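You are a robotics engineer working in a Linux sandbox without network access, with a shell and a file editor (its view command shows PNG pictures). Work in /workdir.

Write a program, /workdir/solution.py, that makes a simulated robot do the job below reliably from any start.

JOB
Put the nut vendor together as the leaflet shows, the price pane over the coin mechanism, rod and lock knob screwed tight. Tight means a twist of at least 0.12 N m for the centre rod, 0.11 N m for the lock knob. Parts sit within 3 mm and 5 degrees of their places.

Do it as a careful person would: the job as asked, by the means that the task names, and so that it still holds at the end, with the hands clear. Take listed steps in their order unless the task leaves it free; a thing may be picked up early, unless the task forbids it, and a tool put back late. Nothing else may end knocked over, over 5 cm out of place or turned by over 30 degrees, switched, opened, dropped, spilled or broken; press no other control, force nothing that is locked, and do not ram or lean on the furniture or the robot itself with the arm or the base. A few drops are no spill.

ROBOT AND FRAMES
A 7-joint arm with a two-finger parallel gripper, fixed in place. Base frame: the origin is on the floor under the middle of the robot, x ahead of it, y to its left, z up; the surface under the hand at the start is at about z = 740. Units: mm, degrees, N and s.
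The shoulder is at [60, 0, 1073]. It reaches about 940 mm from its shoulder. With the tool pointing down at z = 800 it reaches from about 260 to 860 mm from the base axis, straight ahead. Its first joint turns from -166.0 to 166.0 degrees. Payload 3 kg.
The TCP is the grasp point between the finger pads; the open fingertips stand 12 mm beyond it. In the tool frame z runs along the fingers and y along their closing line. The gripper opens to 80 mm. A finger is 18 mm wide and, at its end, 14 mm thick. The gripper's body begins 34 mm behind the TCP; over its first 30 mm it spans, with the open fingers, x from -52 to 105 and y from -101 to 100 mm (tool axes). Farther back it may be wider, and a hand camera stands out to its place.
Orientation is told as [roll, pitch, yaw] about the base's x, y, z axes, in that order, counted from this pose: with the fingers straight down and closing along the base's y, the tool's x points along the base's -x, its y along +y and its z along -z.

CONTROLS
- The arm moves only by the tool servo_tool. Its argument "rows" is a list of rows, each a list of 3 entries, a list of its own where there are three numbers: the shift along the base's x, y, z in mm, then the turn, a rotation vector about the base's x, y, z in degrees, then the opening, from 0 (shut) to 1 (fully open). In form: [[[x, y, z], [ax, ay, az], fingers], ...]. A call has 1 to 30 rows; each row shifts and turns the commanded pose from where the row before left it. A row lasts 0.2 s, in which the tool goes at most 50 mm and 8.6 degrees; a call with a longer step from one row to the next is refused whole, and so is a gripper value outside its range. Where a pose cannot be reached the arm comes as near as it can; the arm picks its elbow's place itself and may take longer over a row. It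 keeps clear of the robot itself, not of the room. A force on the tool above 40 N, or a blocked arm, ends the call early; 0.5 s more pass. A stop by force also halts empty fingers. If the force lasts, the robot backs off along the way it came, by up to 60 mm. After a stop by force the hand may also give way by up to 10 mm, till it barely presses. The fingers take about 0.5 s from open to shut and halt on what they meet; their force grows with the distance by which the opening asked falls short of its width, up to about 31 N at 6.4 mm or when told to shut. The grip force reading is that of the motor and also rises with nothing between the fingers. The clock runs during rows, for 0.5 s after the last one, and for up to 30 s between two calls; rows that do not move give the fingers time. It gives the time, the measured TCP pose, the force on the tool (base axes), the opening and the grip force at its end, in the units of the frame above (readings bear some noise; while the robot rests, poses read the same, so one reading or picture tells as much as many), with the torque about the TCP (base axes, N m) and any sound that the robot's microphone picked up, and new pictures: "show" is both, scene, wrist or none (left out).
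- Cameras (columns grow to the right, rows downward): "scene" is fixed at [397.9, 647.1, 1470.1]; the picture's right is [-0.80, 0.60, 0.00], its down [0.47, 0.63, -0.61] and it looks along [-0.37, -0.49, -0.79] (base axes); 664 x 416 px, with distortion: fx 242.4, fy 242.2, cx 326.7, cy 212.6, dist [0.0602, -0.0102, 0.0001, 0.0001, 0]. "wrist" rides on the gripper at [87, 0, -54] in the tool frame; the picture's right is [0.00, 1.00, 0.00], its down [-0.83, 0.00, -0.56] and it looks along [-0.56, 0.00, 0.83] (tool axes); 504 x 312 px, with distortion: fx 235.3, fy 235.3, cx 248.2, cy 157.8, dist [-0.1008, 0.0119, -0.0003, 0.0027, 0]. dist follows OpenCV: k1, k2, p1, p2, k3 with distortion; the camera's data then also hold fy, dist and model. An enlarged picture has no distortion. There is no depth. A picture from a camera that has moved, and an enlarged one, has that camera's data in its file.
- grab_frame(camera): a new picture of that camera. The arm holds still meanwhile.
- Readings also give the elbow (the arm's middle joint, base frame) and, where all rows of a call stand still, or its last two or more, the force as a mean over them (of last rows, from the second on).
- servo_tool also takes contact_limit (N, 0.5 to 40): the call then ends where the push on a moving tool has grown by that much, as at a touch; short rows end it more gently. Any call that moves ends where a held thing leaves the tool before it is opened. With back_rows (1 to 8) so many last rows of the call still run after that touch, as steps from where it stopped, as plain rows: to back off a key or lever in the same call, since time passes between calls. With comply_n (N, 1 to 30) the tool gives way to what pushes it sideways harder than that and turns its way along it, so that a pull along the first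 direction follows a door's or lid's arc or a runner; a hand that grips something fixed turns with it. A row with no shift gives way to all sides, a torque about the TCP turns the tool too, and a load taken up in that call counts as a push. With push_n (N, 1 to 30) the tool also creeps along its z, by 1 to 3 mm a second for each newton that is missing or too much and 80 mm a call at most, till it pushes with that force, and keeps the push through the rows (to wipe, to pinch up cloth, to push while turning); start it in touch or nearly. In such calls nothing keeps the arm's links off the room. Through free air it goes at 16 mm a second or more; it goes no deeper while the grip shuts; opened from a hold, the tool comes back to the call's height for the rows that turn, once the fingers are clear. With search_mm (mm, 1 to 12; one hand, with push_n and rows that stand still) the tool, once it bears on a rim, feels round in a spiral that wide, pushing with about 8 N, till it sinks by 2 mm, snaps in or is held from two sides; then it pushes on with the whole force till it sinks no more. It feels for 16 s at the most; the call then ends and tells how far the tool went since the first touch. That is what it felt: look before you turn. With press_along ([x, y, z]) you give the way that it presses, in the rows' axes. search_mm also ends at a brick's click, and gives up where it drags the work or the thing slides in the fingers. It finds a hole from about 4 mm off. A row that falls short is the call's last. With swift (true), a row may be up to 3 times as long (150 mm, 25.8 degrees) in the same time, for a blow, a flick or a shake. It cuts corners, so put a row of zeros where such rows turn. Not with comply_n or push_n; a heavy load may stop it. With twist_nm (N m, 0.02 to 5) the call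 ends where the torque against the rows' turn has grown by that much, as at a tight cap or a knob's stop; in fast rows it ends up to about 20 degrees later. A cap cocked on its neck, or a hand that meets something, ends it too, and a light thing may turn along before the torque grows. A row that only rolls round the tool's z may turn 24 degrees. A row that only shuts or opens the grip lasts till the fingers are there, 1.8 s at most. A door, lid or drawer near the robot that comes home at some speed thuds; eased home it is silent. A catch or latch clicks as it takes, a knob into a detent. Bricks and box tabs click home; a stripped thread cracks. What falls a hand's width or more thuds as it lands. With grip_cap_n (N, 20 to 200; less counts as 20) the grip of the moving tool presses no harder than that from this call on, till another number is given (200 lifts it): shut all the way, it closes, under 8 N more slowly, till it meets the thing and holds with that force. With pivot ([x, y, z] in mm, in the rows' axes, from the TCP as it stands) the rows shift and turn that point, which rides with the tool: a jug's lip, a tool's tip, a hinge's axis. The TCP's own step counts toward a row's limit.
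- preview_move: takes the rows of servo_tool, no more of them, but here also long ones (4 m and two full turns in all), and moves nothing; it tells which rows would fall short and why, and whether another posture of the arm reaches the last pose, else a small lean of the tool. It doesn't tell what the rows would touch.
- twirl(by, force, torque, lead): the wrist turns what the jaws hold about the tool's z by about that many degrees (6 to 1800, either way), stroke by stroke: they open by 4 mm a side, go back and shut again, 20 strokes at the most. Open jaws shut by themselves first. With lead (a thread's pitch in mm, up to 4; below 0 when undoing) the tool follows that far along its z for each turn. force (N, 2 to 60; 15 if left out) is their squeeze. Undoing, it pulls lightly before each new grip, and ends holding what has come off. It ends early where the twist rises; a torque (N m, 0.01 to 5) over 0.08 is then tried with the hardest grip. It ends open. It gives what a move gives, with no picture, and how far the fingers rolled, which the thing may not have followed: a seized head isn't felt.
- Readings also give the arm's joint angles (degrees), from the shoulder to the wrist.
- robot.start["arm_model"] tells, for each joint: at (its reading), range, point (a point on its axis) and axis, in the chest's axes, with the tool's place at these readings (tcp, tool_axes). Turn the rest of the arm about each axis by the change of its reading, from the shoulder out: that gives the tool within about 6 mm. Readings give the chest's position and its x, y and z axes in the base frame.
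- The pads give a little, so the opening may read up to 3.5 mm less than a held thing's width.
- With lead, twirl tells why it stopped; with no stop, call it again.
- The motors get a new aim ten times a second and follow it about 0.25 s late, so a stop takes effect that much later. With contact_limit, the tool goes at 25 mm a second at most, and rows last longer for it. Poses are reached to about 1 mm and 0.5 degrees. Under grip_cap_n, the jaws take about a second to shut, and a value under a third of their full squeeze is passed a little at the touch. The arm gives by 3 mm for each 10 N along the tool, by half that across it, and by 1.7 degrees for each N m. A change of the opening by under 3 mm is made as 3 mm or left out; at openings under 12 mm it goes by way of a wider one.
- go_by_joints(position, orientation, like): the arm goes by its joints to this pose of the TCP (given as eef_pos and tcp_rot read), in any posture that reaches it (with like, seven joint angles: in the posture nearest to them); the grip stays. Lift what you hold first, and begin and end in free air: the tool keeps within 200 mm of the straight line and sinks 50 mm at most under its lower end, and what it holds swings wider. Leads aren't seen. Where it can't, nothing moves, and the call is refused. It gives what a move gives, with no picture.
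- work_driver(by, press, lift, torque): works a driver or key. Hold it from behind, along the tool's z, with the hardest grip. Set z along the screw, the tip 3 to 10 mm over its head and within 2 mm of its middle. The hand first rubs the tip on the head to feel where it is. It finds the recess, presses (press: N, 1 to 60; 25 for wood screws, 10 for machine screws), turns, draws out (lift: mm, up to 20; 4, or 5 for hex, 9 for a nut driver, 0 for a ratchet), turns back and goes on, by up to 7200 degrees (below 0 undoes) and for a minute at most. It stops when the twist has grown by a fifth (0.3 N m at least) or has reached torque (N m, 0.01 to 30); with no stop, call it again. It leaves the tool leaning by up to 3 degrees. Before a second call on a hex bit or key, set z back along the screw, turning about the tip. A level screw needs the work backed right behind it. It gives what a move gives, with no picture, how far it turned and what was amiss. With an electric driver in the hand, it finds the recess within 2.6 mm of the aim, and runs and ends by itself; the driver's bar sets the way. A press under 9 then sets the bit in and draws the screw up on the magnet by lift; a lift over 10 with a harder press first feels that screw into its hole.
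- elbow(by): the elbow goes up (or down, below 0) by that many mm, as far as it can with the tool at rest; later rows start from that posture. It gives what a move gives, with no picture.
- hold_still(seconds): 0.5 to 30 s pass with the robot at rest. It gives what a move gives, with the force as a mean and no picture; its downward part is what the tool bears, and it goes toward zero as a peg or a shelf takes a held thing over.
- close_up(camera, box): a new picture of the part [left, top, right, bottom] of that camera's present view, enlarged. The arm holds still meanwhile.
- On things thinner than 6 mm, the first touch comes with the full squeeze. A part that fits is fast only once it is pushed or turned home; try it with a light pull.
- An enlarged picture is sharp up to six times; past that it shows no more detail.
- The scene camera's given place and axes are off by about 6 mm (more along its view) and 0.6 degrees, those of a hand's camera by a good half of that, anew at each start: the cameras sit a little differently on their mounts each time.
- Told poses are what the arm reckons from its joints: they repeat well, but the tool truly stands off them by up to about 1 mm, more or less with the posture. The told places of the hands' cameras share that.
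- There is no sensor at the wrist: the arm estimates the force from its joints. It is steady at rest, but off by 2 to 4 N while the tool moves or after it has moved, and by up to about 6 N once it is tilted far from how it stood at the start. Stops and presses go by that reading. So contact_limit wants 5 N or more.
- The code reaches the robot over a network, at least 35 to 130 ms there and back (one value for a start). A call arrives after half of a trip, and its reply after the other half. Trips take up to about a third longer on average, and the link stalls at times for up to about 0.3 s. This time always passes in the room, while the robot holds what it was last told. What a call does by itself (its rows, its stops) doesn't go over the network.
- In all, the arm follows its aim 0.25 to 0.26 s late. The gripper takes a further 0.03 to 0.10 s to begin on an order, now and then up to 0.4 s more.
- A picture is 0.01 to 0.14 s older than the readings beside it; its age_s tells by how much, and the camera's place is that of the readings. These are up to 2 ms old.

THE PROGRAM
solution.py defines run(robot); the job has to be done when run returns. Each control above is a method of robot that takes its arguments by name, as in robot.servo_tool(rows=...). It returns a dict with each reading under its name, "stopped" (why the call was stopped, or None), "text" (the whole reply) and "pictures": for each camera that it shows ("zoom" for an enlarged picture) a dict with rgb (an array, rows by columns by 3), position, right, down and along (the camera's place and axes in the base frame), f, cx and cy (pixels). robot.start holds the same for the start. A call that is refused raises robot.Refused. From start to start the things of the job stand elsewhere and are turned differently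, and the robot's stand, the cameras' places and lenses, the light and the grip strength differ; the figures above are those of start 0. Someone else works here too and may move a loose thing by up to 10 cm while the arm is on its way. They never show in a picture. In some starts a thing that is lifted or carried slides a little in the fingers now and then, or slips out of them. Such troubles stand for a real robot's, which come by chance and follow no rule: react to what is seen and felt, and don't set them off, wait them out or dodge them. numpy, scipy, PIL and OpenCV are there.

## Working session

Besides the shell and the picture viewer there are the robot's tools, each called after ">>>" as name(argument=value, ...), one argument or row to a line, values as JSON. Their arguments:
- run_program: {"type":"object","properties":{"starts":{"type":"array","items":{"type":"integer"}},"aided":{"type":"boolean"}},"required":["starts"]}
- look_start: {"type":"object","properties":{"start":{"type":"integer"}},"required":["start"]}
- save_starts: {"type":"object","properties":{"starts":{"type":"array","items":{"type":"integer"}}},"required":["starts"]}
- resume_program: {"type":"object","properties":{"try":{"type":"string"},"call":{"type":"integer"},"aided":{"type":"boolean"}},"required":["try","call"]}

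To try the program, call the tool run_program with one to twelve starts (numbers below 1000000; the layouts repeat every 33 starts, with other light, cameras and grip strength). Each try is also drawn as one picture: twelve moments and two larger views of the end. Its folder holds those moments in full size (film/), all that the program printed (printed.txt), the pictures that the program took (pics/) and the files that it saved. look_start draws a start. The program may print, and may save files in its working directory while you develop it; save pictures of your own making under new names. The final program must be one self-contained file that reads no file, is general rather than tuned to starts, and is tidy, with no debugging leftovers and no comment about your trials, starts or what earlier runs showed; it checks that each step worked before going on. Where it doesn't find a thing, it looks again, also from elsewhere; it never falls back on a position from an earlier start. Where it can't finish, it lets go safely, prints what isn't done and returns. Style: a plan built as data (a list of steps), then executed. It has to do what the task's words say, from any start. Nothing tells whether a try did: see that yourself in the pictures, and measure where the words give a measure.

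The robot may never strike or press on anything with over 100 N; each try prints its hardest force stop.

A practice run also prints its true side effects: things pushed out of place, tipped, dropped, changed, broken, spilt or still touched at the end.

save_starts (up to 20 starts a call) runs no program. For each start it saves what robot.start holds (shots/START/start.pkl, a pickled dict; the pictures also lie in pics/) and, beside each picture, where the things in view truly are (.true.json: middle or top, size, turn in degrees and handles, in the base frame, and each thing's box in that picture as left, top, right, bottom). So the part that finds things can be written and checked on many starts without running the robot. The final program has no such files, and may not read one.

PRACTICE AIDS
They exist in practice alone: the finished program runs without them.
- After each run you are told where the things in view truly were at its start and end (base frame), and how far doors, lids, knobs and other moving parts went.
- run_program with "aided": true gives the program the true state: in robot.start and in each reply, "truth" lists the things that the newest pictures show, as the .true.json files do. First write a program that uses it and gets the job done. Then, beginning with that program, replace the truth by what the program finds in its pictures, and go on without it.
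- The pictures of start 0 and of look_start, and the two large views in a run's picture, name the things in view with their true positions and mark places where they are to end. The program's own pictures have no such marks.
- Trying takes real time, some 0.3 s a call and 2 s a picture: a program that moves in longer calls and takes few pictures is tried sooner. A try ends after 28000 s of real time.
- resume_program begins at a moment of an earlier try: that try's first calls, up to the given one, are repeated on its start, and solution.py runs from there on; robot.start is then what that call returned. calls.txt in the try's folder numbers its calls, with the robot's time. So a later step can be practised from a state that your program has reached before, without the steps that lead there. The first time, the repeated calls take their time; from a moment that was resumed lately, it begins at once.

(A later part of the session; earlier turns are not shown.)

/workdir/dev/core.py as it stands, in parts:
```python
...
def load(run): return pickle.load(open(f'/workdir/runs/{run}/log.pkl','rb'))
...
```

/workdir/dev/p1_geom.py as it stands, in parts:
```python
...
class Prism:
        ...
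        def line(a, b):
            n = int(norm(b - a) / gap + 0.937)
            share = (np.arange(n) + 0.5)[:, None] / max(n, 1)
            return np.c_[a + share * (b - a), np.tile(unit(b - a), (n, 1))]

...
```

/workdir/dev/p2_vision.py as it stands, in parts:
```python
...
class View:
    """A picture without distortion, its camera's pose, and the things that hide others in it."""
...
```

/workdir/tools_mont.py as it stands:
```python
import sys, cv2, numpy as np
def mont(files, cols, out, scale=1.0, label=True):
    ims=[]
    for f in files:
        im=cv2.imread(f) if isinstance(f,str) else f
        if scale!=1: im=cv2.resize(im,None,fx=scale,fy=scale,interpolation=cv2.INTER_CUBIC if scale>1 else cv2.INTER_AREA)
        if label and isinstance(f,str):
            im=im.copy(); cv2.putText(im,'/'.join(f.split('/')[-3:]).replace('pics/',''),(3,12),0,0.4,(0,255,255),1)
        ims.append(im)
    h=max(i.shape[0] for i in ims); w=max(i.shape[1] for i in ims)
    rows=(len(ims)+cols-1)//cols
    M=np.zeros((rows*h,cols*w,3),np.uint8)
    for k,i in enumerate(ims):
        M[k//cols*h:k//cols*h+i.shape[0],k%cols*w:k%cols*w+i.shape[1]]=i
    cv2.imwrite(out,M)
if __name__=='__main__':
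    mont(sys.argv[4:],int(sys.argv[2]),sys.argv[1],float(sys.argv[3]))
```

```bash
cd /workdir; cat dev/p4_arm.py dev/core.py dev/mk.py; cat solution.py
```

```text
# ---------------------------------------------------------------- the arm

DOWN = np.diag([-1.0, 1.0, -1.0])
SHOULDER = np.array([60.0, 0.0, 1073.0])


class Trouble(Exception):
    """A step did not go as it should."""


def tool_pose(at, yaw, tilt=0.0):
    """Fingers down at that yaw; a tilt above 0 raises the camera's side."""
    return frame(turn((0, 0, yaw)) @ turn((0, tilt, 0)) @ DOWN, at)


def bearing(point):
    return np.degrees(np.arctan2(point[1], point[0] - SHOULDER[0]))


def radius(point):
    return np.hypot(point[0] - SHOULDER[0], point[1])


def heading(T):
    return np.degrees(np.arctan2(-T[0, 1], T[1, 1]))


def twist(T):
    """The tool's yaw against the arm's bearing, counted within the last joint's range."""
    return wrap(heading(T) - bearing(T[:3, 3]) - 45) + 45


def stretch(T):
    """The distance from the shoulder to the wrist that the pose takes."""
    d = T[:3, 3] - 207 * T[:3, 2] - SHOULDER
    along = d @ T[:3, 2]
    return np.hypot(norm(d - along * T[:3, 2]) - 88, along)


def reachable(T):
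    return 130 < stretch(T) < 706 and -98 < twist(T) < 188


def sweep(A, B):
    """Poses from A to B round the arm's foot, turning the way that the wrist allows."""
    ends = [np.array([radius(T[:3, 3]), bearing(T[:3, 3]), T[2, 3], twist(T)]) for T in (A, B)]
    leans = [Rotation.from_matrix(turn((0, 0, -heading(T))) @ T[:3, :3] @ DOWN).as_rotvec(degrees=True) for T in (A, B)]
    d = ends[1] - ends[0]
    length = norm(np.array([d[0], np.radians(d[1]) * max(ends[0][0], ends[1][0]), d[2]]))
    n = int(max(length / 42, norm(np.r_[d[1] + d[3], leans[1] - leans[0]]) / 7.8)) + 1
    out = []
    for share in np.arange(1, n + 1) / n:
        r, b, z, t = ends[0] + share * d
        lean = leans[0] + share * (leans[1] - leans[0])
        out.append(frame(turn((0, 0, b + t)) @ turn(lean) @ DOWN,
                         (SHOULDER[0] + r * np.cos(np.radians(b)), r * np.sin(np.radians(b)), z)))
    return out


def line(A, B, step=40.0):
    """Poses from A to B on a straight line."""
    move = np.r_[B[:3, 3] - A[:3, 3], turn_between(A, B)]
    n = int(max(norm(move[:3]) / step, norm(move[3:]) / min(7.8, step))) + 1
    return [nudged(A, move * k / n, A[:3, 3]) for k in range(1, n + 1)]


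class Arm:
    """Keeps the measured pose and the commanded one, and turns poses into rows."""

    def __init__(self, robot):
        self.robot, self.opening = robot, 80.0
        self.read(robot.start)
        self.aim = self.pose

    def read(self, reply):
        self.reply = reply
        self.pose = frame(Rotation.from_euler("xyz", reply["tcp_rot"], degrees=True).as_matrix() @ DOWN, reply["eef_pos"])
        self.width, self.force = reply["width"], np.array(reply["force"])
        return reply["stopped"]

    @property
    def at(self):
        return self.pose[:3, 3]

    def rows(self, poses):
        return [[(B[:3, 3] - A[:3, 3]).tolist(), turn_between(A, B).tolist(), self.opening / 80]
                for A, B in zip([self.aim, *poses], poses)]

    def follow(self, poses, **options):
        """Goes through the poses; gives the reason if it was stopped."""
        for k in range(0, len(poses), 30):
            stopped = self.read(self.robot.servo_tool(rows=self.rows(poses[k:k + 30]), **options))
            self.aim = poses[k:k + 30][-1]
            if stopped or "push_n" in options or norm(self.at - self.aim[:3, 3]) > 8:
                self.aim = self.pose
                return stopped
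        return None

    def move(self, T, step=40.0, **options):
        return self.follow(line(self.aim, T, step), **options)

    def shift(self, by, step=40.0, **options):
        return self.move(shifted(self.aim, by), step, **options)

    def fingers(self, opening):
        self.opening = float(np.clip(opening, 0, 80))
        self.follow([self.aim])

    def error(self, T, point):
        """The shift of a point of the tool, and the turn, that are missing to the pose T."""
        return np.r_[apply(T, point) - apply(self.pose, point), turn_between(self.pose, T)]

    def land(self, T, point=(0, 0, 0), within=0.2, tries=6):
        """Brings a point of the tool exactly to where the pose T has it.

        The joints stick on very small moves, so each correction comes down from a little hop.
        """
        for k in range(tries):
            error = self.error(T, point)
            if norm(error[:2]) <= within and abs(error[2]) <= 0.5 and norm(error[3:]) <= 0.45:
                break
            gain = np.where(np.abs(error) > 0.7, 1.0, 0.7)
            aim = nudged(self.aim, gain * error, apply(self.aim, point))
            stopped = self.follow([*line(self.aim, shifted(aim, 5 * UP)), shifted(aim, 2.5 * UP), aim])
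            if stopped:
                return stopped
        return None
import pickle,sys,os
for _f in ('p1_geom','p2_vision'): exec(open(f'/workdir/dev/{_f}.py').read())
sys.path.insert(0,'/workdir')
from tools_mont import mont
def tukey(error, width): return np.clip(1 - (error / width) ** 2, 0, 1) ** 2
def load(run): return pickle.load(open(f'/workdir/runs/{run}/log.pkl','rb'))
def draw(view,items,scale=2,others=(),crop=None,text=None):
    im=cv2.resize(np.ascontiguousarray(view.rgb[:,:,::-1]),None,fx=scale,fy=scale,interpolation=cv2.INTER_CUBIC)
    allp=[]
    for shape,T in items:
        p,t=view.visible(shape,T,others)
        if not len(p): continue
        at,n=view.lines(T,p,t); off,st=view.edges_near(at,n,1.5); allp.append(at)
        for a,o,s in zip(at,off,st):
            c=(0,255,0) if abs(o)<0.9 and s>0.2 else (255,0,255)
            q=((a+0.5)*scale-0.5)*16
            cv2.circle(im,(int(q[0]),int(q[1])),12,c,-1,cv2.LINE_AA,4)
    if crop is not None and allp:
        a=np.vstack(allp)*scale; lo=np.maximum(a.min(0)-crop,0).astype(int); hi=(a.max(0)+crop).astype(int); im=np.ascontiguousarray(im[lo[1]:hi[1],lo[0]:hi[0]])
    if text: cv2.putText(im,text,(3,14),0,0.5,(0,255,255),1)
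    return im
def ortho(view,T,xr,yr,ppm=6,grid=10):
    "picture on the plane z=0 of frame T"
    xs=np.arange(xr[0],xr[1],1/ppm); ys=np.arange(yr[1],yr[0],-1/ppm)
    X,Y=np.meshgrid(xs,ys); P=apply(T,np.stack([X,Y,0*X],-1)); uv=view.project(P).astype(np.float32)
    im=cv2.remap(np.ascontiguousarray(view.rgb[:,:,::-1]),uv,None,cv2.INTER_CUBIC); ov=im.copy()
    for x in np.arange(np.ceil(xr[0]/grid)*grid,xr[1],grid):
        u=int(round((x-xr[0])*ppm)); cv2.line(ov,(u,0),(u,im.shape[0]),(0,255,255),1); cv2.putText(im,'%g'%x,(u+2,10),0,0.35,(0,255,255),1);cv2.putText(ov,'%g'%x,(u+2,10),0,0.35,(0,255,255),1)
    for y in np.arange(np.ceil(yr[0]/grid)*grid,yr[1],grid):
        v=int(round((yr[1]-y)*ppm)); cv2.line(ov,(0,v),(im.shape[1],v),(0,255,255),1); cv2.putText(im,'%g'%y,(0,v-2),0,0.35,(0,255,255),1);cv2.putText(ov,'%g'%y,(0,v-2),0,0.35,(0,255,255),1)
    return cv2.addWeighted(im,0.7,ov,0.3,0)
XZ=frame(np.array([[1,0,0],[0,0,-1],[0,1,0.]]))  # plane x,z
YZ=frame(np.array([[0,0,1],[1,0,0],[0,1,0.]]))  # plane y,z
def bundle(objs,mount=np.eye(4),free_mount=True,view_sigma=(0.35,0.03),reaches=(8,6,4,3,2,1.5,1.5,1.5),verbose=True):
    """objs: list of dict(make,dims,free,T,views,slack)."""
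    allv=[]
    for o in objs:
        for v in o['views']:
            if not any(v is a for a in allv): allv.append(v)
    for v in allv: v.corr=getattr(v,'corr',np.zeros(6))
    def setp(v,m,c): v.pose=nudged(v.told@m,c,v.told[:3,3])
    idx={}; n=6
    for i,v in enumerate(allv): idx[id(v)]=n; n+=6
    for o in objs: o['i']=n; n+=6+len(o['free']); o.setdefault('T0',o['T'].copy()); o.setdefault('d0',dict(o['dims']))
    for reach in reaches:
        Js=[];E=[];W=[]
        for o in objs:
            sh=o['make'](**o['dims']); alts=[]
            for k in o['free']:
                alts.append(o['make'](**{**o['dims'],k:o['dims'][k]+1e-3}))
            T=o['T']; o['n']=0
            for v in o['views']:
                setp(v,mount,v.corr); eye=apply(inv(T),v.eye)
                p,t,ow=sh.edges_from(eye); keep=v.within(v.project(apply(T,p)))&(norm(np.cross(unit(eye-p),t))>0.2)
                keep[keep]=~v.hidden(apply(T,p[keep]+0.15*ow[keep]),[(sh,T),*o.get('others',[])])
                if keep.sum()<5: continue
                p=p[keep];t=t[keep]; at,nn=v.lines(T,p,t); off,st=v.edges_near(at,nn,reach)
                J=np.zeros((len(p),n)); P=apply(T,p)
                for j,s in enumerate(0.01*np.eye(6)):
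                    J[:,o['i']+j]=((v.project(apply(nudged(T,s,T[:3,3]),p))-at)*nn).sum(1)/0.01
                    setp(v,mount@frame(turn(s[3:]),s[:3]),v.corr); J[:,j]=((v.project(P)-at)*nn).sum(1)/0.01
                    setp(v,mount,v.corr+s); J[:,idx[id(v)]+j]=((v.project(P)-at)*nn).sum(1)/0.01
                    setp(v,mount,v.corr)
                for j,a in enumerate(alts):
                    q=a.edges_from(eye)[0]
                    if len(q)!=len(keep): continue
                    J[:,o['i']+6+j]=np.clip(((v.project(apply(T,q[keep]))-at)*nn).sum(1)/1e-3,-50,50)
                Js.append(J);E.append(off);W.append(st)
        J=np.vstack(Js);e=np.concatenate(E);st=np.concatenate(W)
        pr=np.zeros(n);cur=np.zeros(n)
        pr[:6]=1/np.array([4,4,4,.5,.5,.5])**2 if free_mount else 1e8
        if free_mount: cur[:6]=np.r_[mount[:3,3],turn_between(np.eye(4),mount)]
        for v in allv: i=idx[id(v)]; pr[i:i+6]=1/np.repeat(view_sigma,3)**2; cur[i:i+6]=v.corr
        for o in objs:
            i=o['i']; pr[i:i+6]=1/np.array(o['slack'],float)**2; cur[i:i+6]=np.r_[o['T'][:3,3]-o['T0'][:3,3],turn_between(o['T0'],o['T'])]
            pr[i+6:i+6+len(o['free'])]=1/2**2; cur[i+6:i+6+len(o['free'])]=[o['dims'][k]-o['d0'][k] for k in o['free']]
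        s=np.zeros(n)
        for wd in (1.5,1,0.7,0.7):
            w=st*tukey(e-J@s,wd*reach)*0.2/0.35**2; H=J.T@(J*w[:,None])+np.diag(pr); s=np.linalg.solve(H,J.T@(w*e)-pr*cur)
        mount=mount@frame(turn(s[3:6]),s[:3])
        for v in allv: v.corr=v.corr+s[idx[id(v)]:idx[id(v)]+6]; setp(v,mount,v.corr)
        for o in objs:
            i=o['i']; o['T']=nudged(o['T'],s[i:i+6],o['T'][:3,3])
            for j,k in enumerate(o['free']): o['dims'][k]+=s[i+6+j]
    sd=np.sqrt(np.diag(np.linalg.inv(H))); r=e-J@s
    if verbose:
        print('share',np.mean((abs(r)<0.9)&(st>0.2)).round(2),'rms',np.std(r[(abs(r)<0.9)&(st>0.2)]).round(2),'mount',mount[:3,3].round(2),turn_between(np.eye(4),mount).round(3),sd[:6].round(2))
        for o in objs:
            print(o['make'].__name__,o['T'][:3,3].round(2),round(yaw_of(o['T']),2),'lean',round(lean_of(o['T']),2),' '.join(f"{k}={o['dims'][k]:.2f}({sd[o['i']+6+j]:.2f})" for j,k in enumerate(o['free'])))
    return mount
from core import *
def body(w=130,h=80,wi=120,nw=48,nz=40,cd=12,cz=110,sd=6,sz=128,fl=6,ry0=12,ry1=15,rz=14,pw=142,pz=8):
    return Shape([square(pw,0,pz,edges='b'),square(w,pz,h),square(wi,fl,h,cut=True,edges='t'),block(-nw/2,nw/2,-w/2,-wi/2,nz,h,cut=True),
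      block(-wi/2,wi/2,ry0,ry1,fl,rz,edges='t'),disc(cd,fl,cz),disc(sd,cz,sz,edges='s')],gap=2)
def deck(w=130,h=25,b=5,wd=84,wz=12,s=55.5,sw=15,cd=13,dy=-27,dd=20,py=-48.5,pd=8,pz=35,td=4,tz=43):
    return Shape([square(w,b,h),disc(wd,wz,h,cut=True),*[square(sw,10,h,x*s,y*s,cut=True,edges='t') for x in(-1,1) for y in (-1,1)],disc(cd,0,wz,cut=True,edges='t'),disc(dd,0,wz,0,dy,cut=True,edges='t'),
       disc(pd,h,pz,0,py),disc(td,pz,tz,0,py)],gap=2)
def lid(w=134,h=8,b=0,bd=40,bz=20,hd=7.5):
    return Shape([square(w,b,h),disc(bd,h,bz),disc(hd,0,bz,cut=True,edges='t')])
def wheel(d=82,h=13,hd=22,hz=24,cd=13,r=27,pd=22):
    return Shape([disc(d,0,h),disc(hd,h,hz),disc(cd,0,hz,cut=True,edges='t'),*[disc(pd,0,h,r*np.cos(a),r*np.sin(a),cut=True,edges='t') for a in np.radians([90,210,330])]],gap=1.5)
def sleeve(d=26,h=21,z=13,bd=21,cd=20):
    return Shape([disc(bd,0,z),disc(d,z,h),disc(cd,z,h,cut=True,edges='t')],gap=1)
def cover(t=3,rd=24,hd=7,R=44,half=55,tw=13,ty=-55,py=-48.5,pd=5.4,fw=3,f0=-15,f1=-37,fz=20):
    a=np.radians(-90+np.linspace(-half,half,13))
    return Shape([disc(rd,0,t),Prism(0,t,outline=np.vstack([[0,0],R*np.c_[np.cos(a),np.sin(a)]]),edges='t'),block(-tw/2,tw/2,ty,-40,0,t),block(-fw/2,fw/2,f0,f1,t,fz),disc(hd,0,t,cut=True,edges='t'),disc(pd,0,t,0,py,cut=True,edges='t')],gap=1)
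def drawer(l=116,w=41,h=50,t=2,fw=4,fl=37,fz=70):
    return Shape([block(-l/2,l/2,-w/2,w/2,0,h,edges='t'),block(-l/2+t,l/2-t,-w/2+t,w/2-t,2,h,cut=True,edges='t'),block(-fw/2,fw/2,-fl/2,fl/2,h-20,fz)],gap=2)
import inspect
def mkobj(make,T,views,fixed=(),slack=(9,9,.3,.02,.02,9),**d0):
    d={k:float(p.default) for k,p in inspect.signature(make).parameters.items()}; d.update(d0)
    return dict(make=make,dims=d,free=[k for k in d if k not in fixed],T=T,views=views,slack=slack)
def mech(w=60,h=44,f0=-4,f1=-1.7,cw=49,c1=4.7,r0=4.9,r1=7.5,rw=58,rh=36,bw=36,b1=19,bz0=5,bz1=29,dw=30,d0=-19,dz0=15,dz1=22):
    return Shape([block(-w/2,w/2,f0,f1,0,h,edges='ts'),block(-cw/2,cw/2,f1,c1,0,h,edges='t'),block(-rw/2,rw/2,r0,r1,0,rh,edges='ts'),block(-bw/2,bw/2,r1,b1,bz0,bz1),
      block(-dw/2,dw/2,d0,-7,dz0,dz1,edges='t')],gap=1.2)
def post(w=13.8,g=4.4,c=5.6,h=110):
    a=(w-g)/2; o=(w+g)/4
    return Shape([square(c,0,h,edges='t'),*[square(a,0,h,x*o,y*o,edges='t') for x in(-1,1) for y in(-1,1)]],gap=0.6)
def rod(d=16,h=80,sd=6,sh=110):
    return Shape([disc(d,0,h),disc(sd,h,sh,edges='s')],gap=1)
def prack(w=112,y0=-101,y1=51,h=15,hw=16,hx=28,hy=25,ry=-75,rw=18):
    return Shape([block(-w/2,w/2,y0,y1,0,h),*[square(hw,5,h,x*hx,y*hy,cut=True,edges='t') for x in(-1,1) for y in(-1,1)],square(rw,5,h,0,ry,cut=True,edges='t')],gap=2)
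def grack(w=126,l=152,h=15,sl=107,sw=3.6,p=36):
    return Shape([block(-w/2,w/2,-l/2,l/2,0,h),*[block(-sl/2,sl/2,(k-1.5)*p-sw/2,(k-1.5)*p+sw/2,5,h,cut=True,edges='t') for k in range(4)]],gap=2)
def pane(w=102,t=3,h=93):
    return Shape([block(-w/2,w/2,-t/2,t/2,0,h)],gap=2,clear=True)
def knob(d=24,h=17,td=19,tz=20):
    return Shape([disc(d,0,h,edges=''),disc(td,h,tz,edges='t')],gap=0.7)
import sys,pickle; sys.path.insert(0,'/workdir/dev')
from core import *
exec(open('/workdir/dev/p4_arm.py').read())
def run(robot):
    a=Arm(robot); log=[]
    def z(name,box,cam='wrist'):
        r=robot.close_up(camera=cam,box=box); log.append(dict(name=name,pic=r['pictures']['zoom'],T=a.pose,w=a.width,truth=r.get('truth'))); return log[-1]['pic']
    b0=bearing(a.at)
    bs=[-80,-40,0,40,80]
    if b0>0: bs=bs[::-1]
    for b in bs:
        T=tool_pose((60+480*np.cos(np.radians(b)),480*np.sin(np.radians(b)),1120),b,17)
        s=a.follow(sweep(a.aim,T)); print(b,s,a.error(T,(0,0,0)).round(1),a.reply['joint angles'])
        z('sweep',[0,0,504,312])
    pickle.dump(log,open('log.pkl','wb'))
    T=tool_pose((500,100,1100),0,0); a.follow(sweep(a.aim,T))
    z('fing',[70,215,200,295]); z('fing',[305,215,435,295]); a.fingers(16); z('fing',[175,215,325,305])
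    pickle.dump(log,open('log.pkl','wb'))
```

View /workdir/start0/pics/000_scene.png

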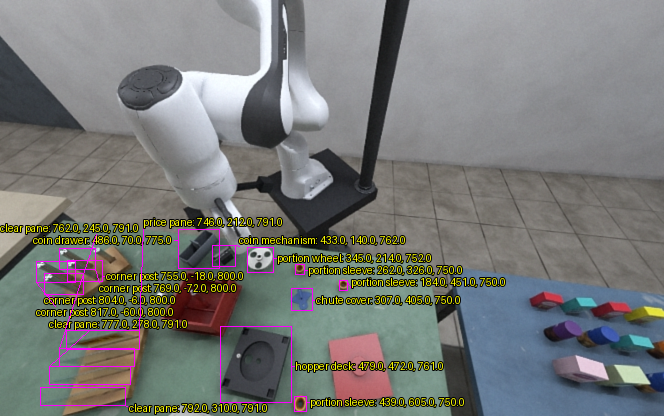

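```bash
cd /workdir; ls shots/0 shots/0/pics tmp runs/010_start2; python3 -c "
import json
d=json.load(open('shots/0/pics/000_scene.true.json'))
print(type(d))
for t in (d if isinstance(d,list) else d.get('things',d)): print(t)
"; cat tools_mont.py
```

```text
runs/010_start2:
calls.txt
film
film.png
log.pkl
pics
printed.txt
solution.py

shots/0:
pics
start.pkl

shots/0/pics:
000_scene.json
000_scene.png
000_scene.true.json
000_wrist.json
000_wrist.png
000_wrist.true.json

tmp:
a.py
b1.pkl
b2.pkl
b3.pkl
leaf.png
m.png
m1.png
m2.png
m3.png
m5.pkl
st.py
<class 'dict'>
{'name': 'coin drawer', 'centre': [486.0, 70.0, 775.0], 'size': [116.0, 41.0, 70.0], 'yaw': 26.0, 'tilt': 0, 'foot_top_z': [740.0, 810.0], 'box': [178, 229, 219, 268]}
{'name': 'coin mechanism', 'centre': [433.0, 140.0, 762.0], 'size': [60.0, 38.0, 44.0], 'yaw': 10.0, 'tilt': 0, 'foot_top_z': [740.0, 784.0], 'box': [212, 245, 235, 266]}
{'name': 'hopper deck', 'centre': [479.0, 472.0, 761.0], 'size': [130.0, 130.0, 43.0], 'yaw': 42.0, 'tilt': 0, 'foot_top_z': [740.0, 783.0], 'box': [220, 326, 291, 402]}
{'name': 'portion wheel', 'centre': [345.0, 214.0, 752.0], 'size': [82.0, 82.0, 24.0], 'yaw': 84.0, 'tilt': 0, 'foot_top_z': [740.0, 764.0], 'box': [247, 247, 273, 272]}
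{'name': 'portion sleeve', 'centre': [262.0, 326.0, 750.0], 'size': [27.0, 26.0, 21.0], 'yaw': 3.0, 'tilt': 0, 'foot_top_z': [740.0, 761.0], 'box': [295, 264, 304, 274]}
{'name': 'portion sleeve', 'centre': [184.0, 451.0, 750.0], 'size': [27.0, 26.0, 21.0], 'yaw': 163.0, 'tilt': 0, 'foot_top_z': [740.0, 761.0], 'box': [339, 280, 347, 290]}
{'name': 'portion sleeve', 'centre': [439.0, 605.0, 750.0], 'size': [27.0, 26.0, 21.0], 'yaw': -40.0, 'tilt': 0, 'foot_top_z': [740.0, 761.0], 'box': [294, 396, 306, 411]}
{'name': 'chute cover', 'centre': [307.0, 405.0, 750.0], 'size': [66.0, 65.0, 20.0], 'yaw': -18.0, 'tilt': 0, 'foot_top_z': [740.0, 760.0], 'box': [291, 288, 312, 310]}
{'name': 'corner post', 'centre': [755.0, -18.0, 800.0], 'size': [14.0, 14.0, 110.0], 'yaw': -76.0, 'tilt': 0, 'foot_top_z': [745.0, 855.0], 'box': [67, 260, 102, 281]}
{'name': 'corner post', 'centre': [769.0, -72.0, 800.0], 'size': [14.0, 14.0, 110.0], 'yaw': -76.0, 'tilt': 0, 'foot_top_z': [745.0, 855.0], 'box': [59, 248, 95, 269]}
{'name': 'corner post', 'centre': [804.0, -6.0, 800.0], 'size': [14.0, 14.0, 110.0], 'yaw': -76.0, 'tilt': 0, 'foot_top_z': [745.0, 855.0], 'box': [44, 273, 83, 294]}
{'name': 'corner post', 'centre': [817.0, -60.0, 800.0], 'size': [14.0, 14.0, 110.0], 'yaw': -76.0, 'tilt': 0, 'foot_top_z': [745.0, 855.0], 'box': [36, 261, 75, 282]}
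{'name': 'clear pane', 'centre': [792.0, 310.0, 791.0], 'size': [102.0, 3.0, 93.0], 'yaw': -25.0, 'tilt': 2, 'foot_top_z': [745.0, 838.0], 'box': [40, 387, 125, 405]}
{'name': 'clear pane', 'centre': [777.0, 278.0, 791.0], 'size': [102.0, 3.0, 93.0], 'yaw': -25.0, 'tilt': 2, 'foot_top_z': [745.0, 838.0], 'box': [49, 366, 130, 384]}
{'name': 'clear pane', 'centre': [762.0, 245.0, 791.0], 'size': [102.0, 3.0, 93.0], 'yaw': -25.0, 'tilt': 2, 'foot_top_z': [745.0, 838.0], 'box': [59, 348, 134, 366]}
{'name': 'price pane', 'centre': [746.0, 212.0, 791.0], 'size': [102.0, 3.0, 93.0], 'yaw': -25.0, 'tilt': 2, 'foot_top_z': [745.0, 838.0], 'box': [66, 330, 139, 349]}
import sys, cv2, numpy as np
def mont(files, cols, out, scale=1.0, label=True):
    ims=[]
    for f in files:
        im=cv2.imread(f) if isinstance(f,str) else f
        if scale!=1: im=cv2.resize(im,None,fx=scale,fy=scale,interpolation=cv2.INTER_CUBIC if scale>1 else cv2.INTER_AREA)
        if label and isinstance(f,str):
            im=im.copy(); cv2.putText(im,'/'.join(f.split('/')[-3:]).replace('pics/',''),(3,12),0,0.4,(0,255,255),1)
        ims.append(im)
    h=max(i.shape[0] for i in ims); w=max(i.shape[1] for i in ims)
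    rows=(len(ims)+cols-1)//cols
    M=np.zeros((rows*h,cols*w,3),np.uint8)
    for k,i in enumerate(ims):
        M[k//cols*h:k//cols*h+i.shape[0],k%cols*w:k%cols*w+i.shape[1]]=i
    cv2.imwrite(out,M)
if __name__=='__main__':
    mont(sys.argv[4:],int(sys.argv[2]),sys.argv[1],float(sys.argv[3]))
```

```bash
cd /workdir; python3 -c "
import json,glob,pickle,collections
names=collections.Counter(); ex={}
z=collections.Counter()
for f in glob.glob('shots/*/pics/*.true.json'):
    d=json.load(open(f))
    for t in d['things']:
        names[t['name']]+=1; ex[t['name']]=t
        if t['name']=='hopper deck': z[t['foot_top_z'][0]]+=1
print(names,z, d.keys())
for k in ex:
    if k not in ('corner post','clear pane','portion sleeve','coin drawer'): print(ex[k])
s=pickle.load(open('shots/0/start.pkl','rb')); print(s.keys()); print(s['arm_model'])
"; cat runs/010_start2/calls.txt | head -5; ls runs/007_start7/pics | head -30
```

```text
Counter({'corner post': 160, 'portion sleeve': 120, 'clear pane': 120, 'coin drawer': 40, 'coin mechanism': 40, 'hopper deck': 40, 'portion wheel': 40, 'chute cover': 40, 'price pane': 40}) Counter({740.0: 40}) dict_keys(['time_s', 'things'])
{'name': 'coin mechanism', 'centre': [711.0, 473.0, 762.0], 'size': [60.0, 38.0, 44.0], 'yaw': -175.0, 'tilt': 0, 'foot_top_z': [740.0, 784.0], 'box': [167, 355, 198, 389]}
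{'name': 'hopper deck', 'centre': [427.0, 585.0, 761.0], 'size': [130.0, 130.0, 43.0], 'yaw': -49.0, 'tilt': 0, 'foot_top_z': [740.0, 783.0], 'box': [272, 266, 327, 325]}
{'name': 'portion wheel', 'centre': [366.0, 351.0, 752.0], 'size': [82.0, 82.0, 24.0], 'yaw': 26.0, 'tilt': 0, 'foot_top_z': [740.0, 764.0], 'box': [232, 210, 262, 239]}
{'name': 'chute cover', 'centre': [261.0, 509.0, 750.0], 'size': [66.0, 65.0, 20.0], 'yaw': 128.0, 'tilt': 0, 'foot_top_z': [740.0, 760.0], 'box': [303, 217, 327, 240]}
{'name': 'price pane', 'centre': [635.0, 249.0, 791.0], 'size': [102.0, 3.0, 93.0], 'yaw': -29.0, 'tilt': 2, 'foot_top_z': [745.0, 838.0], 'box': [95, 272, 163, 293]}
dict_keys(['stopped', 'text', 'clock', 'eef_pos', 'tcp_rot', 'force', 'moment', 'width', 'finger_force', 'joint angles', 'elbow', 'chest position', 'chest axes', 'pictures', 'arm_model'])
{'at': [42.24, -18.04, 0.78, 139.28, 0.27, 58.77, 42.84], 'range': [[-164.0, 164.0], [-99.0, 99.0], [-164.0, 164.0], [6.0, 174.0], [-164.0, 164.0], [-33.0, 179.0], [-209.0, 119.0]], 'point': [[60.0, 0.0, 0.0], [60.0, 0.0, 0.0], [-12.5, -65.8, 300.5], [44.8, -12.2, 326.0], [316.7, 240.4, 197.4], [316.7, 240.4, 197.4], [381.3, 300.2, 90.4]], 'axis': [[0.0, 0.0, 1.0], [-0.6722, 0.7403, 0.0], [-0.2293, -0.2082, 0.9508], [-0.6818, 0.7316, -0.0042], [0.627, 0.5814, -0.5185], [-0.68, 0.7332, -0.0002], [0.0001, -0.0001, -1.0]], 'slides': [False, False, False, False, False, False, False], 'tcp': [381.3, 300.2, -9.6], 'tool_axes': [[-1.0, 0.0, -0.0001], [0.0, 1.0, -0.0001], [0.0001, -0.0001, -1.0]]}
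1 2.7 s servo_tool
2 2.9 s close_up
3 5.2 s servo_tool
4 5.3 s close_up
5 7.4 s servo_tool
000_scene.json
000_scene.png
000_wrist.json
000_wrist.png
001_wrist.json
001_wrist.png
002_zoom.json
002_zoom.png
003_zoom.json
003_zoom.png
004_zoom.json
004_zoom.png
005_zoom.json
005_zoom.png
006_zoom.json
006_zoom.png
007_zoom.json
007_zoom.png
008_zoom.json
008_zoom.png
009_zoom.json
009_zoom.png
011_wrist.json
011_wrist.png
012_zoom.json
012_zoom.png
013_zoom.json
013_zoom.png
014_zoom.json
014_zoom.png
```

```bash
cd /workdir; python3 -c "
import pickle,collections
L=pickle.load(open('runs/010_start2/log.pkl','rb'))
seen={}
for l in L:
    t=l['truth']
    if t:
        for x in (t if isinstance(t,list) else t['things']): seen.setdefault(x['name'],x)
for k,v in seen.items(): print(v)
print([len(l['truth']) for l in L])
"; cat runs/010_start2/printed.txt; cat dev/xl.py
```

```text
{'name': 'coin drawer', 'centre': [844.0, 381.0, 775.0], 'size': [116.0, 41.0, 70.0], 'yaw': -62.0, 'tilt': 0, 'foot_top_z': [740.0, 810.0]}
{'name': 'coin mechanism', 'centre': [641.0, -45.0, 762.0], 'size': [60.0, 38.0, 44.0], 'yaw': -2.0, 'tilt': 0, 'foot_top_z': [740.0, 784.0]}
{'name': 'hopper deck', 'centre': [501.0, 476.0, 761.0], 'size': [130.0, 130.0, 43.0], 'yaw': -144.0, 'tilt': 0, 'foot_top_z': [740.0, 783.0]}
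{'name': 'portion wheel', 'centre': [326.0, 302.0, 752.0], 'size': [82.0, 82.0, 24.0], 'yaw': 50.0, 'tilt': 0, 'foot_top_z': [740.0, 764.0]}
{'name': 'portion sleeve', 'centre': [348.0, 465.0, 750.0], 'size': [27.0, 26.0, 21.0], 'yaw': -132.0, 'tilt': 0, 'foot_top_z': [740.0, 761.0]}
{'name': 'chute cover', 'centre': [264.0, 409.0, 750.0], 'size': [66.0, 65.0, 20.0], 'yaw': 56.0, 'tilt': 0, 'foot_top_z': [740.0, 760.0]}
{'name': 'corner post', 'centre': [791.0, 0.0, 800.0], 'size': [14.0, 14.0, 110.0], 'yaw': -26.0, 'tilt': 0, 'foot_top_z': [745.0, 855.0]}
{'name': 'clear pane', 'centre': [734.0, 184.0, 791.0], 'size': [102.0, 3.0, 93.0], 'yaw': -43.0, 'tilt': 2, 'foot_top_z': [745.0, 838.0]}
{'name': 'price pane', 'centre': [660.0, 105.0, 791.0], 'size': [102.0, 3.0, 93.0], 'yaw': -43.0, 'tilt': 2, 'foot_top_z': [745.0, 838.0]}
[16, 16, 16, 16, 16, 16, 16, 16]
80 None [ 0.7 -0.5  0.6 -0.1  0.2  0.1] [58.6, -3.1, 21.1, 112.3, 0.8, 87.5, -0.5]
40 None [-0.1  0.4  0.5  0.2  0.   0.1] [37.4, -2.8, 2.6, 112.1, 0.0, 87.8, 0.1]
0 None [-0.1  0.4  0.2 -0.  -0.2  0.1] [16.2, -2.8, -15.9, 112.0, -0.6, 87.9, 0.6]
-40 None [ 0.4  0.3  0.6  0.1 -0.2  0.1] [-4.8, -3.4, -34.4, 112.1, -1.7, 87.8, 1.6]
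-80 None [ 0.6 -0.6  0.8  0.  -0.   0.2] [-18.8, -5.9, -59.1, 112.3, -4.1, 87.7, 3.9]
import numpy as np, cv2, json, pickle, time
from scipy.spatial.transform import Rotation as Rot
R0=np.diag([-1.,1,-1])
def Rof(rpy): return Rot.from_euler('xyz',rpy,degrees=True).as_matrix()@R0
def Rz(a): return Rot.from_euler('z',a,degrees=True).as_matrix()
def Ry(a): return Rot.from_euler('y',a,degrees=True).as_matrix()
CAMP=np.array([87,0,-54.]); ALONG=np.array([-0.5618,0,0.8273])
class X:
    def __init__(s,robot):
        s.r=robot; s.upd(robot.start); s.g=1; s.log=[]
    def upd(s,r):
        if 'eef_pos' in r:
            s.p=np.array(r['eef_pos']); s.R=Rof(r['tcp_rot']); s.last=r
        return r
    def go(s,p,R,g=None,step=40,astep=8,**k):
        if g is not None: s.g=g
        d=np.array(p)-s.p; a=Rot.from_matrix(R@s.R.T).as_rotvec(degrees=True)
        n=int(max(1,np.ceil(np.linalg.norm(d)/step),np.ceil(np.linalg.norm(a)/astep)))
        rows=[[(d/n).tolist(),(a/n).tolist(),s.g]]*n
        for i in range(0,n,30):
            r=s.upd(s.r.servo_tool(rows=rows[i:i+30],**k))
            if r['stopped']: print('STOP',r['stopped']); break
        return r
    def yaw(s): return Rot.from_matrix(s.R@R0.T).as_euler('xyz',degrees=True)[2]
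    def view(s,tgt,yaw,tilt,dist,safe=None):
        R=Rz(yaw)@Ry(tilt)@R0
        c=np.array(tgt)-R@ALONG*dist
        p=c-R@CAMP
        s.go(p,R)
        return p,R
    def shot(s,name,tgt=None,rad=None):
        if tgt is None:
            pic=s.r.grab_frame(camera='wrist')['pictures']['wrist']
        else:
            c=s.p+s.R@CAMP; A=s.R@np.array([[0,1,0],[-0.8273,0,-0.5618],ALONG]).T
            q=A.T@(np.array(tgt)-c); u=248.2+235.3*q[0]/q[2]; v=157.8+235.3*q[1]/q[2]
            h=max(26,235*rad/q[2]); h=min(h,155); w=h*504/312
            u=np.clip(u,w,504-w); v=np.clip(v,h,312-h)
            pic=s.r.close_up(camera='wrist',box=[int(u-w),int(v-h),int(u+w),int(v+h)])['pictures']['zoom']
        s.log.append(dict(name=name,pic=pic,p=s.p.copy(),R=s.R.copy(),q=s.last.get('joint angles')))
        return pic
    def save(s): pickle.dump(s.log,open('log.pkl','wb'))
```

```bash
cd /workdir
cat > tmp/a.py <<'E'
import sys; sys.path.insert(0,'/workdir/dev')
from core import *
np.set_printoptions(precision=2,suppress=True,linewidth=200)
for s in range(20):
    st=pickle.load(open(f'/workdir/shots/{s}/start.pkl','rb')); im=st['pictures']['wrist']['rgb'].reshape(-1,3).astype(float)+1
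    m=np.median(im,0); print(s,m,np.log(m[[0,2]]/m[1]),end=' | ' if s%2==0 else '\n')
ims=[]
for s in (2,3,6,9,10,12,15,17):
    L=load(f'010_start{s}'); out=[]
    for l in L[:5]:
        im=l['pic']['rgb'].reshape(-1,3).astype(float)+1
        g=(im[:,1]>im[:,0]*1.1)&(im[:,1]>im[:,2]*1.0)
        if g.mean()>0.1:
            m=np.median(im[g],0); out.append(f"{m[1]:.0f} {np.log(m[[0,2]]/m[1])}")
    print(s,out)
    if s in (2,10,15): ims+=[np.ascontiguousarray(l['pic']['rgb'][:,:,::-1]) for l in L[1:4]]
mont(ims,3,'/workdir/tmp/m.png')
E
python3 tmp/a.py
```

```text
0 [109. 121. 109.] [-0.1 -0.1] | 1 [115. 117.  93.] [-0.02 -0.23]
2 [115. 121. 100.] [-0.05 -0.19] | 3 [111. 119.  99.] [-0.07 -0.18]
4 [92. 94. 80.] [-0.02 -0.16] | 5 [ 95. 104.  93.] [-0.09 -0.11]
6 [110. 112.  91.] [-0.02 -0.21] | 7 [126. 132. 112.] [-0.05 -0.16]
8 [102. 115. 100.] [-0.12 -0.14] | 9 [ 95. 102.  81.] [-0.07 -0.23]
10 [114. 115.  93.] [-0.01 -0.21] | 11 [102. 116. 100.] [-0.13 -0.15]
12 [ 91. 105.  93.] [-0.14 -0.12] | 13 [111. 121. 103.] [-0.09 -0.16]
14 [119. 129. 103.] [-0.08 -0.23] | 15 [119. 128. 103.] [-0.07 -0.22]
16 [91. 93. 79.] [-0.02 -0.16] | 17 [88. 98. 83.] [-0.11 -0.17]
18 [122. 139. 122.] [-0.13 -0.13] | 19 [113. 130. 108.] [-0.14 -0.19]
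2 ['135 [-0.17 -0.21]', '147 [-0.15 -0.2 ]', '127 [-0.17 -0.22]', '129 [-0.18 -0.23]']
3 ['125 [-0.15 -0.2 ]', '132 [-0.14 -0.2 ]', '123 [-0.14 -0.2 ]', '124 [-0.16 -0.22]']
6 ['119 [-0.13 -0.25]', '124 [-0.12 -0.24]', '119 [-0.12 -0.23]', '126 [-0.13 -0.24]', '140 [-0.13 -0.24]']
9 ['112 [-0.15 -0.24]', '110 [-0.15 -0.23]', '114 [-0.15 -0.24]', '118 [-0.16 -0.24]']
10 ['123 [-0.12 -0.24]', '138 [-0.12 -0.23]', '127 [-0.13 -0.24]', '116 [-0.13 -0.24]']
12 ['118 [-0.2  -0.14]', '132 [-0.19 -0.13]', '123 [-0.21 -0.14]', '140 [-0.21 -0.14]']
15 ['137 [-0.13 -0.23]', '130 [-0.12 -0.22]', '141 [-0.12 -0.22]', '131 [-0.14 -0.23]', '166 [-0.14 -0.21]']
17 ['105 [-0.19 -0.19]', '112 [-0.18 -0.18]', '98 [-0.18 -0.18]', '100 [-0.19 -0.19]']
```

View /workdir/tmp/m.png

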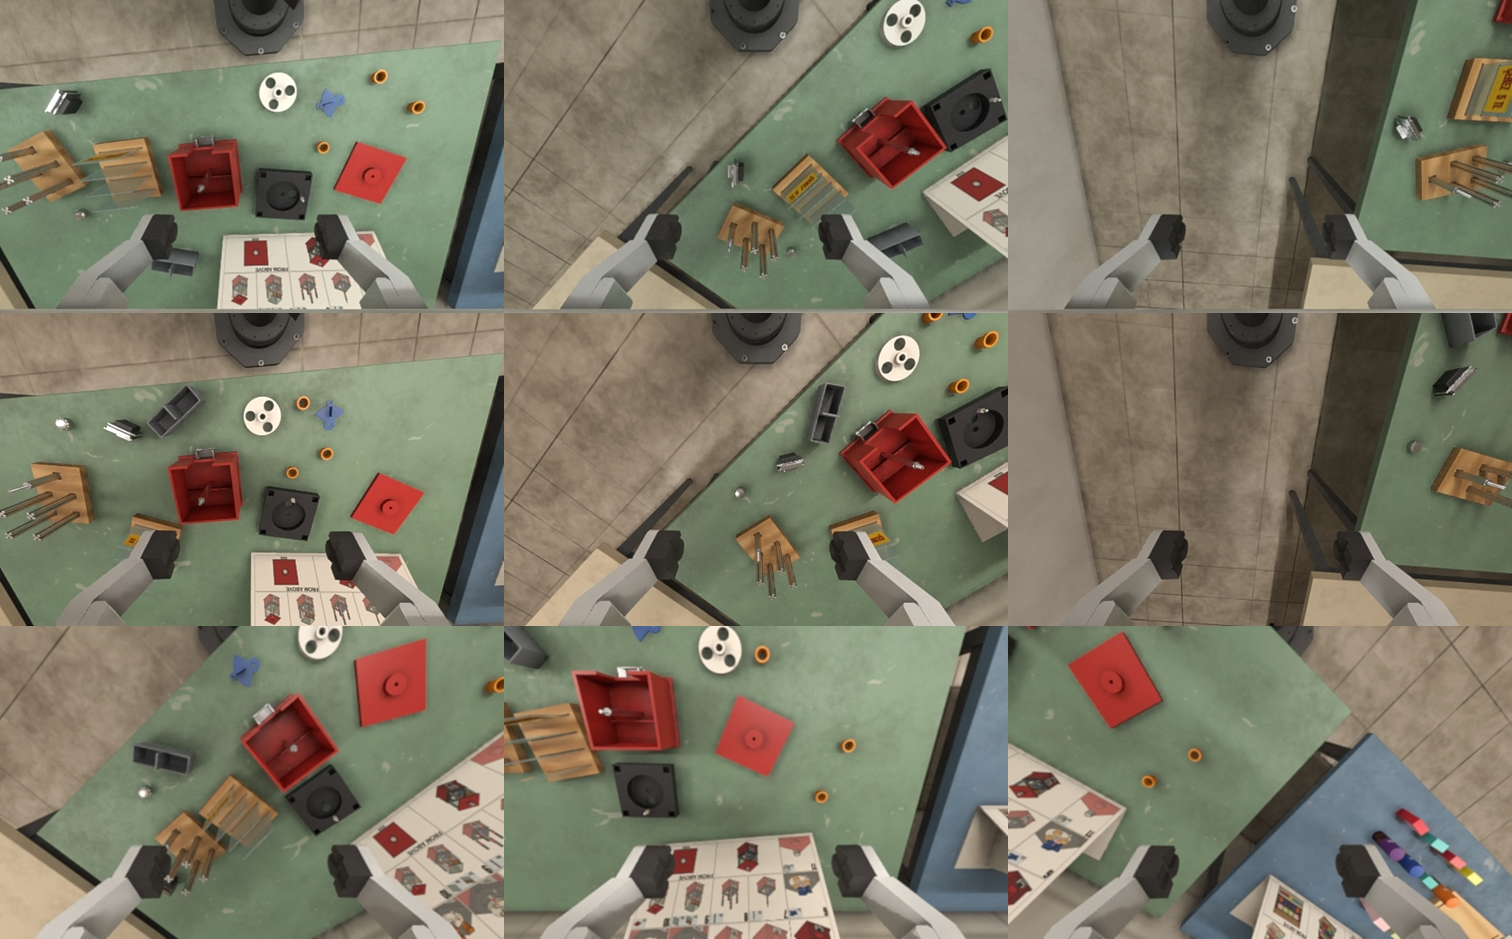

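```bash
cd /workdir; cat > tmp/a.py <<'E'
import sys; sys.path.insert(0,'/workdir/dev')
from core import *
np.set_printoptions(precision=2,suppress=True,linewidth=200)
import matplotlib; matplotlib.use('Agg'); import matplotlib.pyplot as plt
fig,ax=plt.subplots(2,3,figsize=(15,9))
for k,s in enumerate((2,12,15)):
    L=load(f'010_start{s}'); P=[];C=[]
    for l in L[:5]:
        v=View(l['pic']); lg=np.log(v.smooth+4); g=lg[...,1]-(lg[...,0]+lg[...,2])/2
        t=(g>0.11)&(g<0.27)&(abs(lg[...,0]-lg[...,2])<0.25)
        if t.mean()<0.15: continue
        ref=np.median(lg[t],0); d=lg-ref
        t2=cv2.morphologyEx(t.astype(np.uint8),cv2.MORPH_OPEN,np.ones((9,9),np.uint8))
        hull=np.zeros(t.shape,np.uint8); cv2.fillConvexPoly(hull,cv2.convexHull(cv2.findNonZero(t2)),1); hull[205:]=0
        P.append(d[hull>0]); C.append(v.rgb[hull>0]/255)
    P=np.vstack(P);C=np.vstack(C)
    ax[0,k].scatter(P[:,0]-P[:,1],P[:,2]-P[:,1],c=C,s=1); ax[0,k].grid(); ax[0,k].set_xlim(-.5,2);ax[0,k].set_ylim(-1.6,1)
    ax[1,k].scatter(P[:,0]-P[:,1],P.max(1),c=C,s=1); ax[1,k].grid(); ax[1,k].set_xlim(-.5,2);ax[1,k].set_ylim(-2,1)
    ax[0,k].set_facecolor('#ccddee');ax[1,k].set_facecolor('#ccddee')
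plt.tight_layout(); plt.savefig('tmp/m.png',dpi=90)
E
python3 tmp/a.py
```

```text
Traceback (most recent call last):
  File "/workdir/tmp/a.py", line 4, in <module>
    import matplotlib; matplotlib.use('Agg'); import matplotlib.pyplot as plt
    ^^^^^^^^^^^^^^^^^
ModuleNotFoundError: No module named 'matplotlib'
```

```bash
cd /workdir; cat > tmp/a.py <<'E'
import sys; sys.path.insert(0,'/workdir/dev')
from core import *
def sc(x,y,C,xr,yr):
    im=np.full((360,480,3),(238,221,204),np.uint8)
    U=lambda x:((np.asarray(x)-xr[0])/(xr[1]-xr[0])*479).astype(int); V=lambda y:((yr[1]-np.asarray(y))/(yr[1]-yr[0])*359).astype(int)
    for g in np.arange(-2,2.1,.5):
        cv2.line(im,(int(U(g)),0),(int(U(g)),359),(150,150,150)); cv2.putText(im,'%g'%g,(int(U(g)),355),0,.4,(0,0,0))
        cv2.line(im,(0,int(V(g))),(479,int(V(g))),(150,150,150)); cv2.putText(im,'%g'%g,(0,int(V(g))),0,.4,(0,0,0))
    im[np.clip(V(y),0,359),np.clip(U(x),0,479)]=C[:,::-1]; return im
A=[];B=[]
for k,s in enumerate((2,12,15)):
    L=load(f'010_start{s}'); P=[];C=[]
    for l in L[:5]:
        v=View(l['pic']); lg=np.log(np.maximum(v.smooth,0)+4); g=lg[...,1]-(lg[...,0]+lg[...,2])/2
        t=(g>0.11)&(g<0.27)&(abs(lg[...,0]-lg[...,2])<0.25)
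        if t.mean()<0.15: continue
        ref=np.median(lg[t],0); d=lg-ref
        t2=cv2.morphologyEx(t.astype(np.uint8),cv2.MORPH_OPEN,np.ones((9,9),np.uint8))
        hull=np.zeros(t.shape,np.uint8); cv2.fillConvexPoly(hull,cv2.convexHull(cv2.findNonZero(t2)),1); hull[205:]=0
        P.append(d[hull>0]); C.append(v.rgb[hull>0])
    P=np.vstack(P);C=np.vstack(C)
    A.append(sc(P[:,0]-P[:,1],P[:,2]-P[:,1],C,(-.6,2),(-1.6,1))); B.append(sc(P[:,0]-P[:,1],P.max(1),C,(-.6,2),(-2,1)))
mont(A+B,3,'tmp/m.png')
E
python3 tmp/a.py
```

```text
(no output)
```

View /workdir/tmp/m.png

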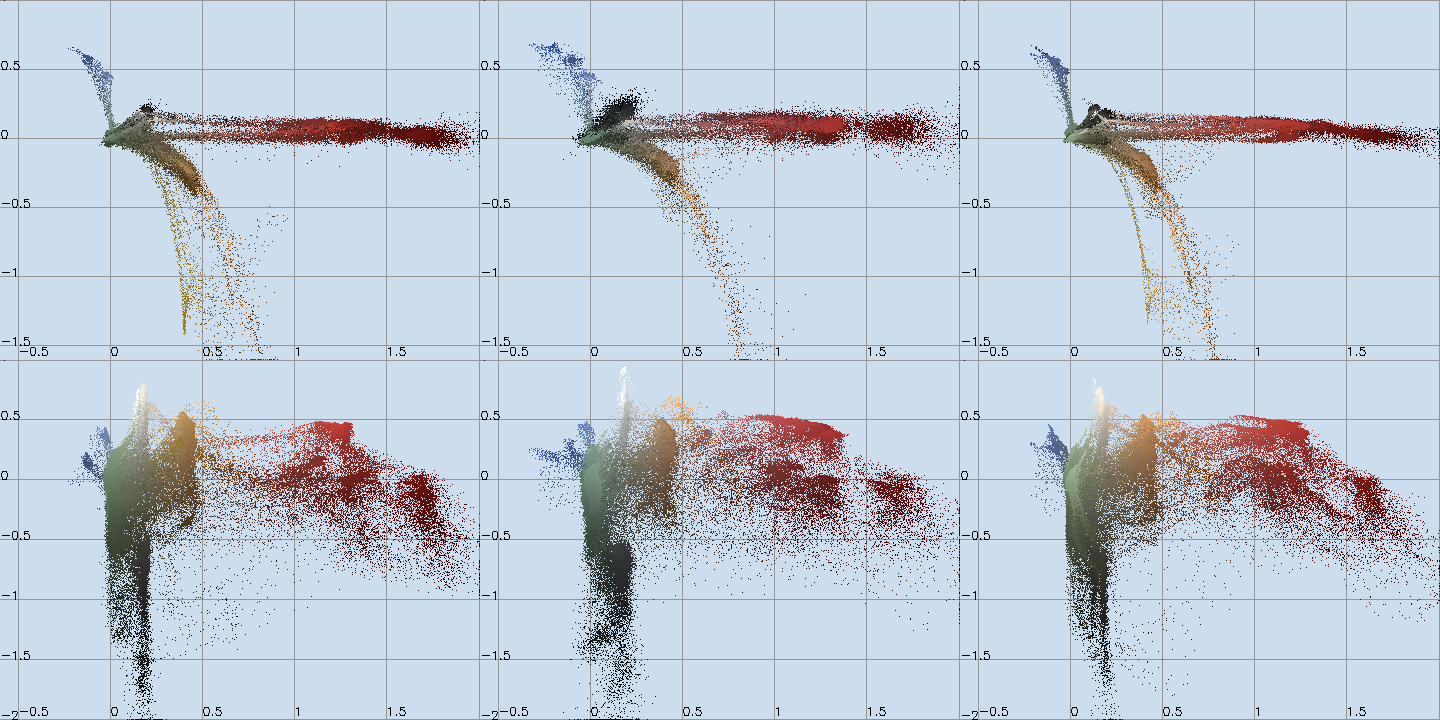

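```bash
cd /workdir; python3 tools_mont.py tmp/m.png 3 0.8 shots/7/pics/000_scene.png shots/15/pics/000_scene.png shots/12/pics/000_scene.png shots/3/pics/000_scene.png shots/5/pics/000_scene.png runs/007_start7/pics/001_wrist.png; cat runs/007_start7/solution.py | head -30
```

```text
import sys; sys.path.insert(0,'/workdir/dev')
from xl import *
def run(robot):
    x=X(robot); t=time.time()
    def z(name,box):
        pic=robot.close_up(camera='wrist',box=box)['pictures']['zoom']
        print(box,pic['rgb'].shape,pic['f'],pic['cx'],pic['cy'])
        x.log.append(dict(name=name,pic=pic,p=x.p.copy(),R=x.R.copy(),w=x.last['width']))
    x.shot('raw')
    for b in [[0,0,504,312],[100,0,412,312],[200,0,300,312],[0,100,504,200],[200,100,300,200],[150,100,250,162],[150.5,100.5,250.5,162.5],[150,100,170,112]]:
        try: z('box',b)
        except robot.Refused as e: print(b,e)
    # leaflet steps 4,5
    x.go((571,-10,966),Ry(-38)@R0); x.shot('raw')
    for b in [[100,130,184,182],[160,130,244,182],[100,165,184,217],[160,165,244,217],[220,165,304,217],[280,165,364,217],[280,120,364,172]]: z('leaf',b)
    x.go((420,160,900),R0)
    for g in [1,0.5,0.2,0]:
        x.upd(robot.servo_tool(rows=[[[0,0,0],[0,0,0],g]])); print(g,x.last['width'],x.last['finger_force'])
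        z('fing',[60,180,440,312])
    x.upd(robot.servo_tool(rows=[[[0,0,0],[0,0,0],1]]))
    z('fing2',[70,210,200,300]); z('fing2',[310,210,440,300])
    x.save()
    # fine motion
    rng=np.random.default_rng(0)
    x.go((450,-240,1000),R0); c=x.p.copy()
    def mv(d,n=1,**k):
        nonlocal c
        d=np.array(d,float); c=c+d
        r=x.upd(robot.servo_tool(rows=[[(d/n).tolist(),[0,0,0],1]]*n,**k)); print(d,n,'err',np.round(x.p-c,1),r['tcp_rot'],r['force'],r['clock'])
    for i in range(3):
```

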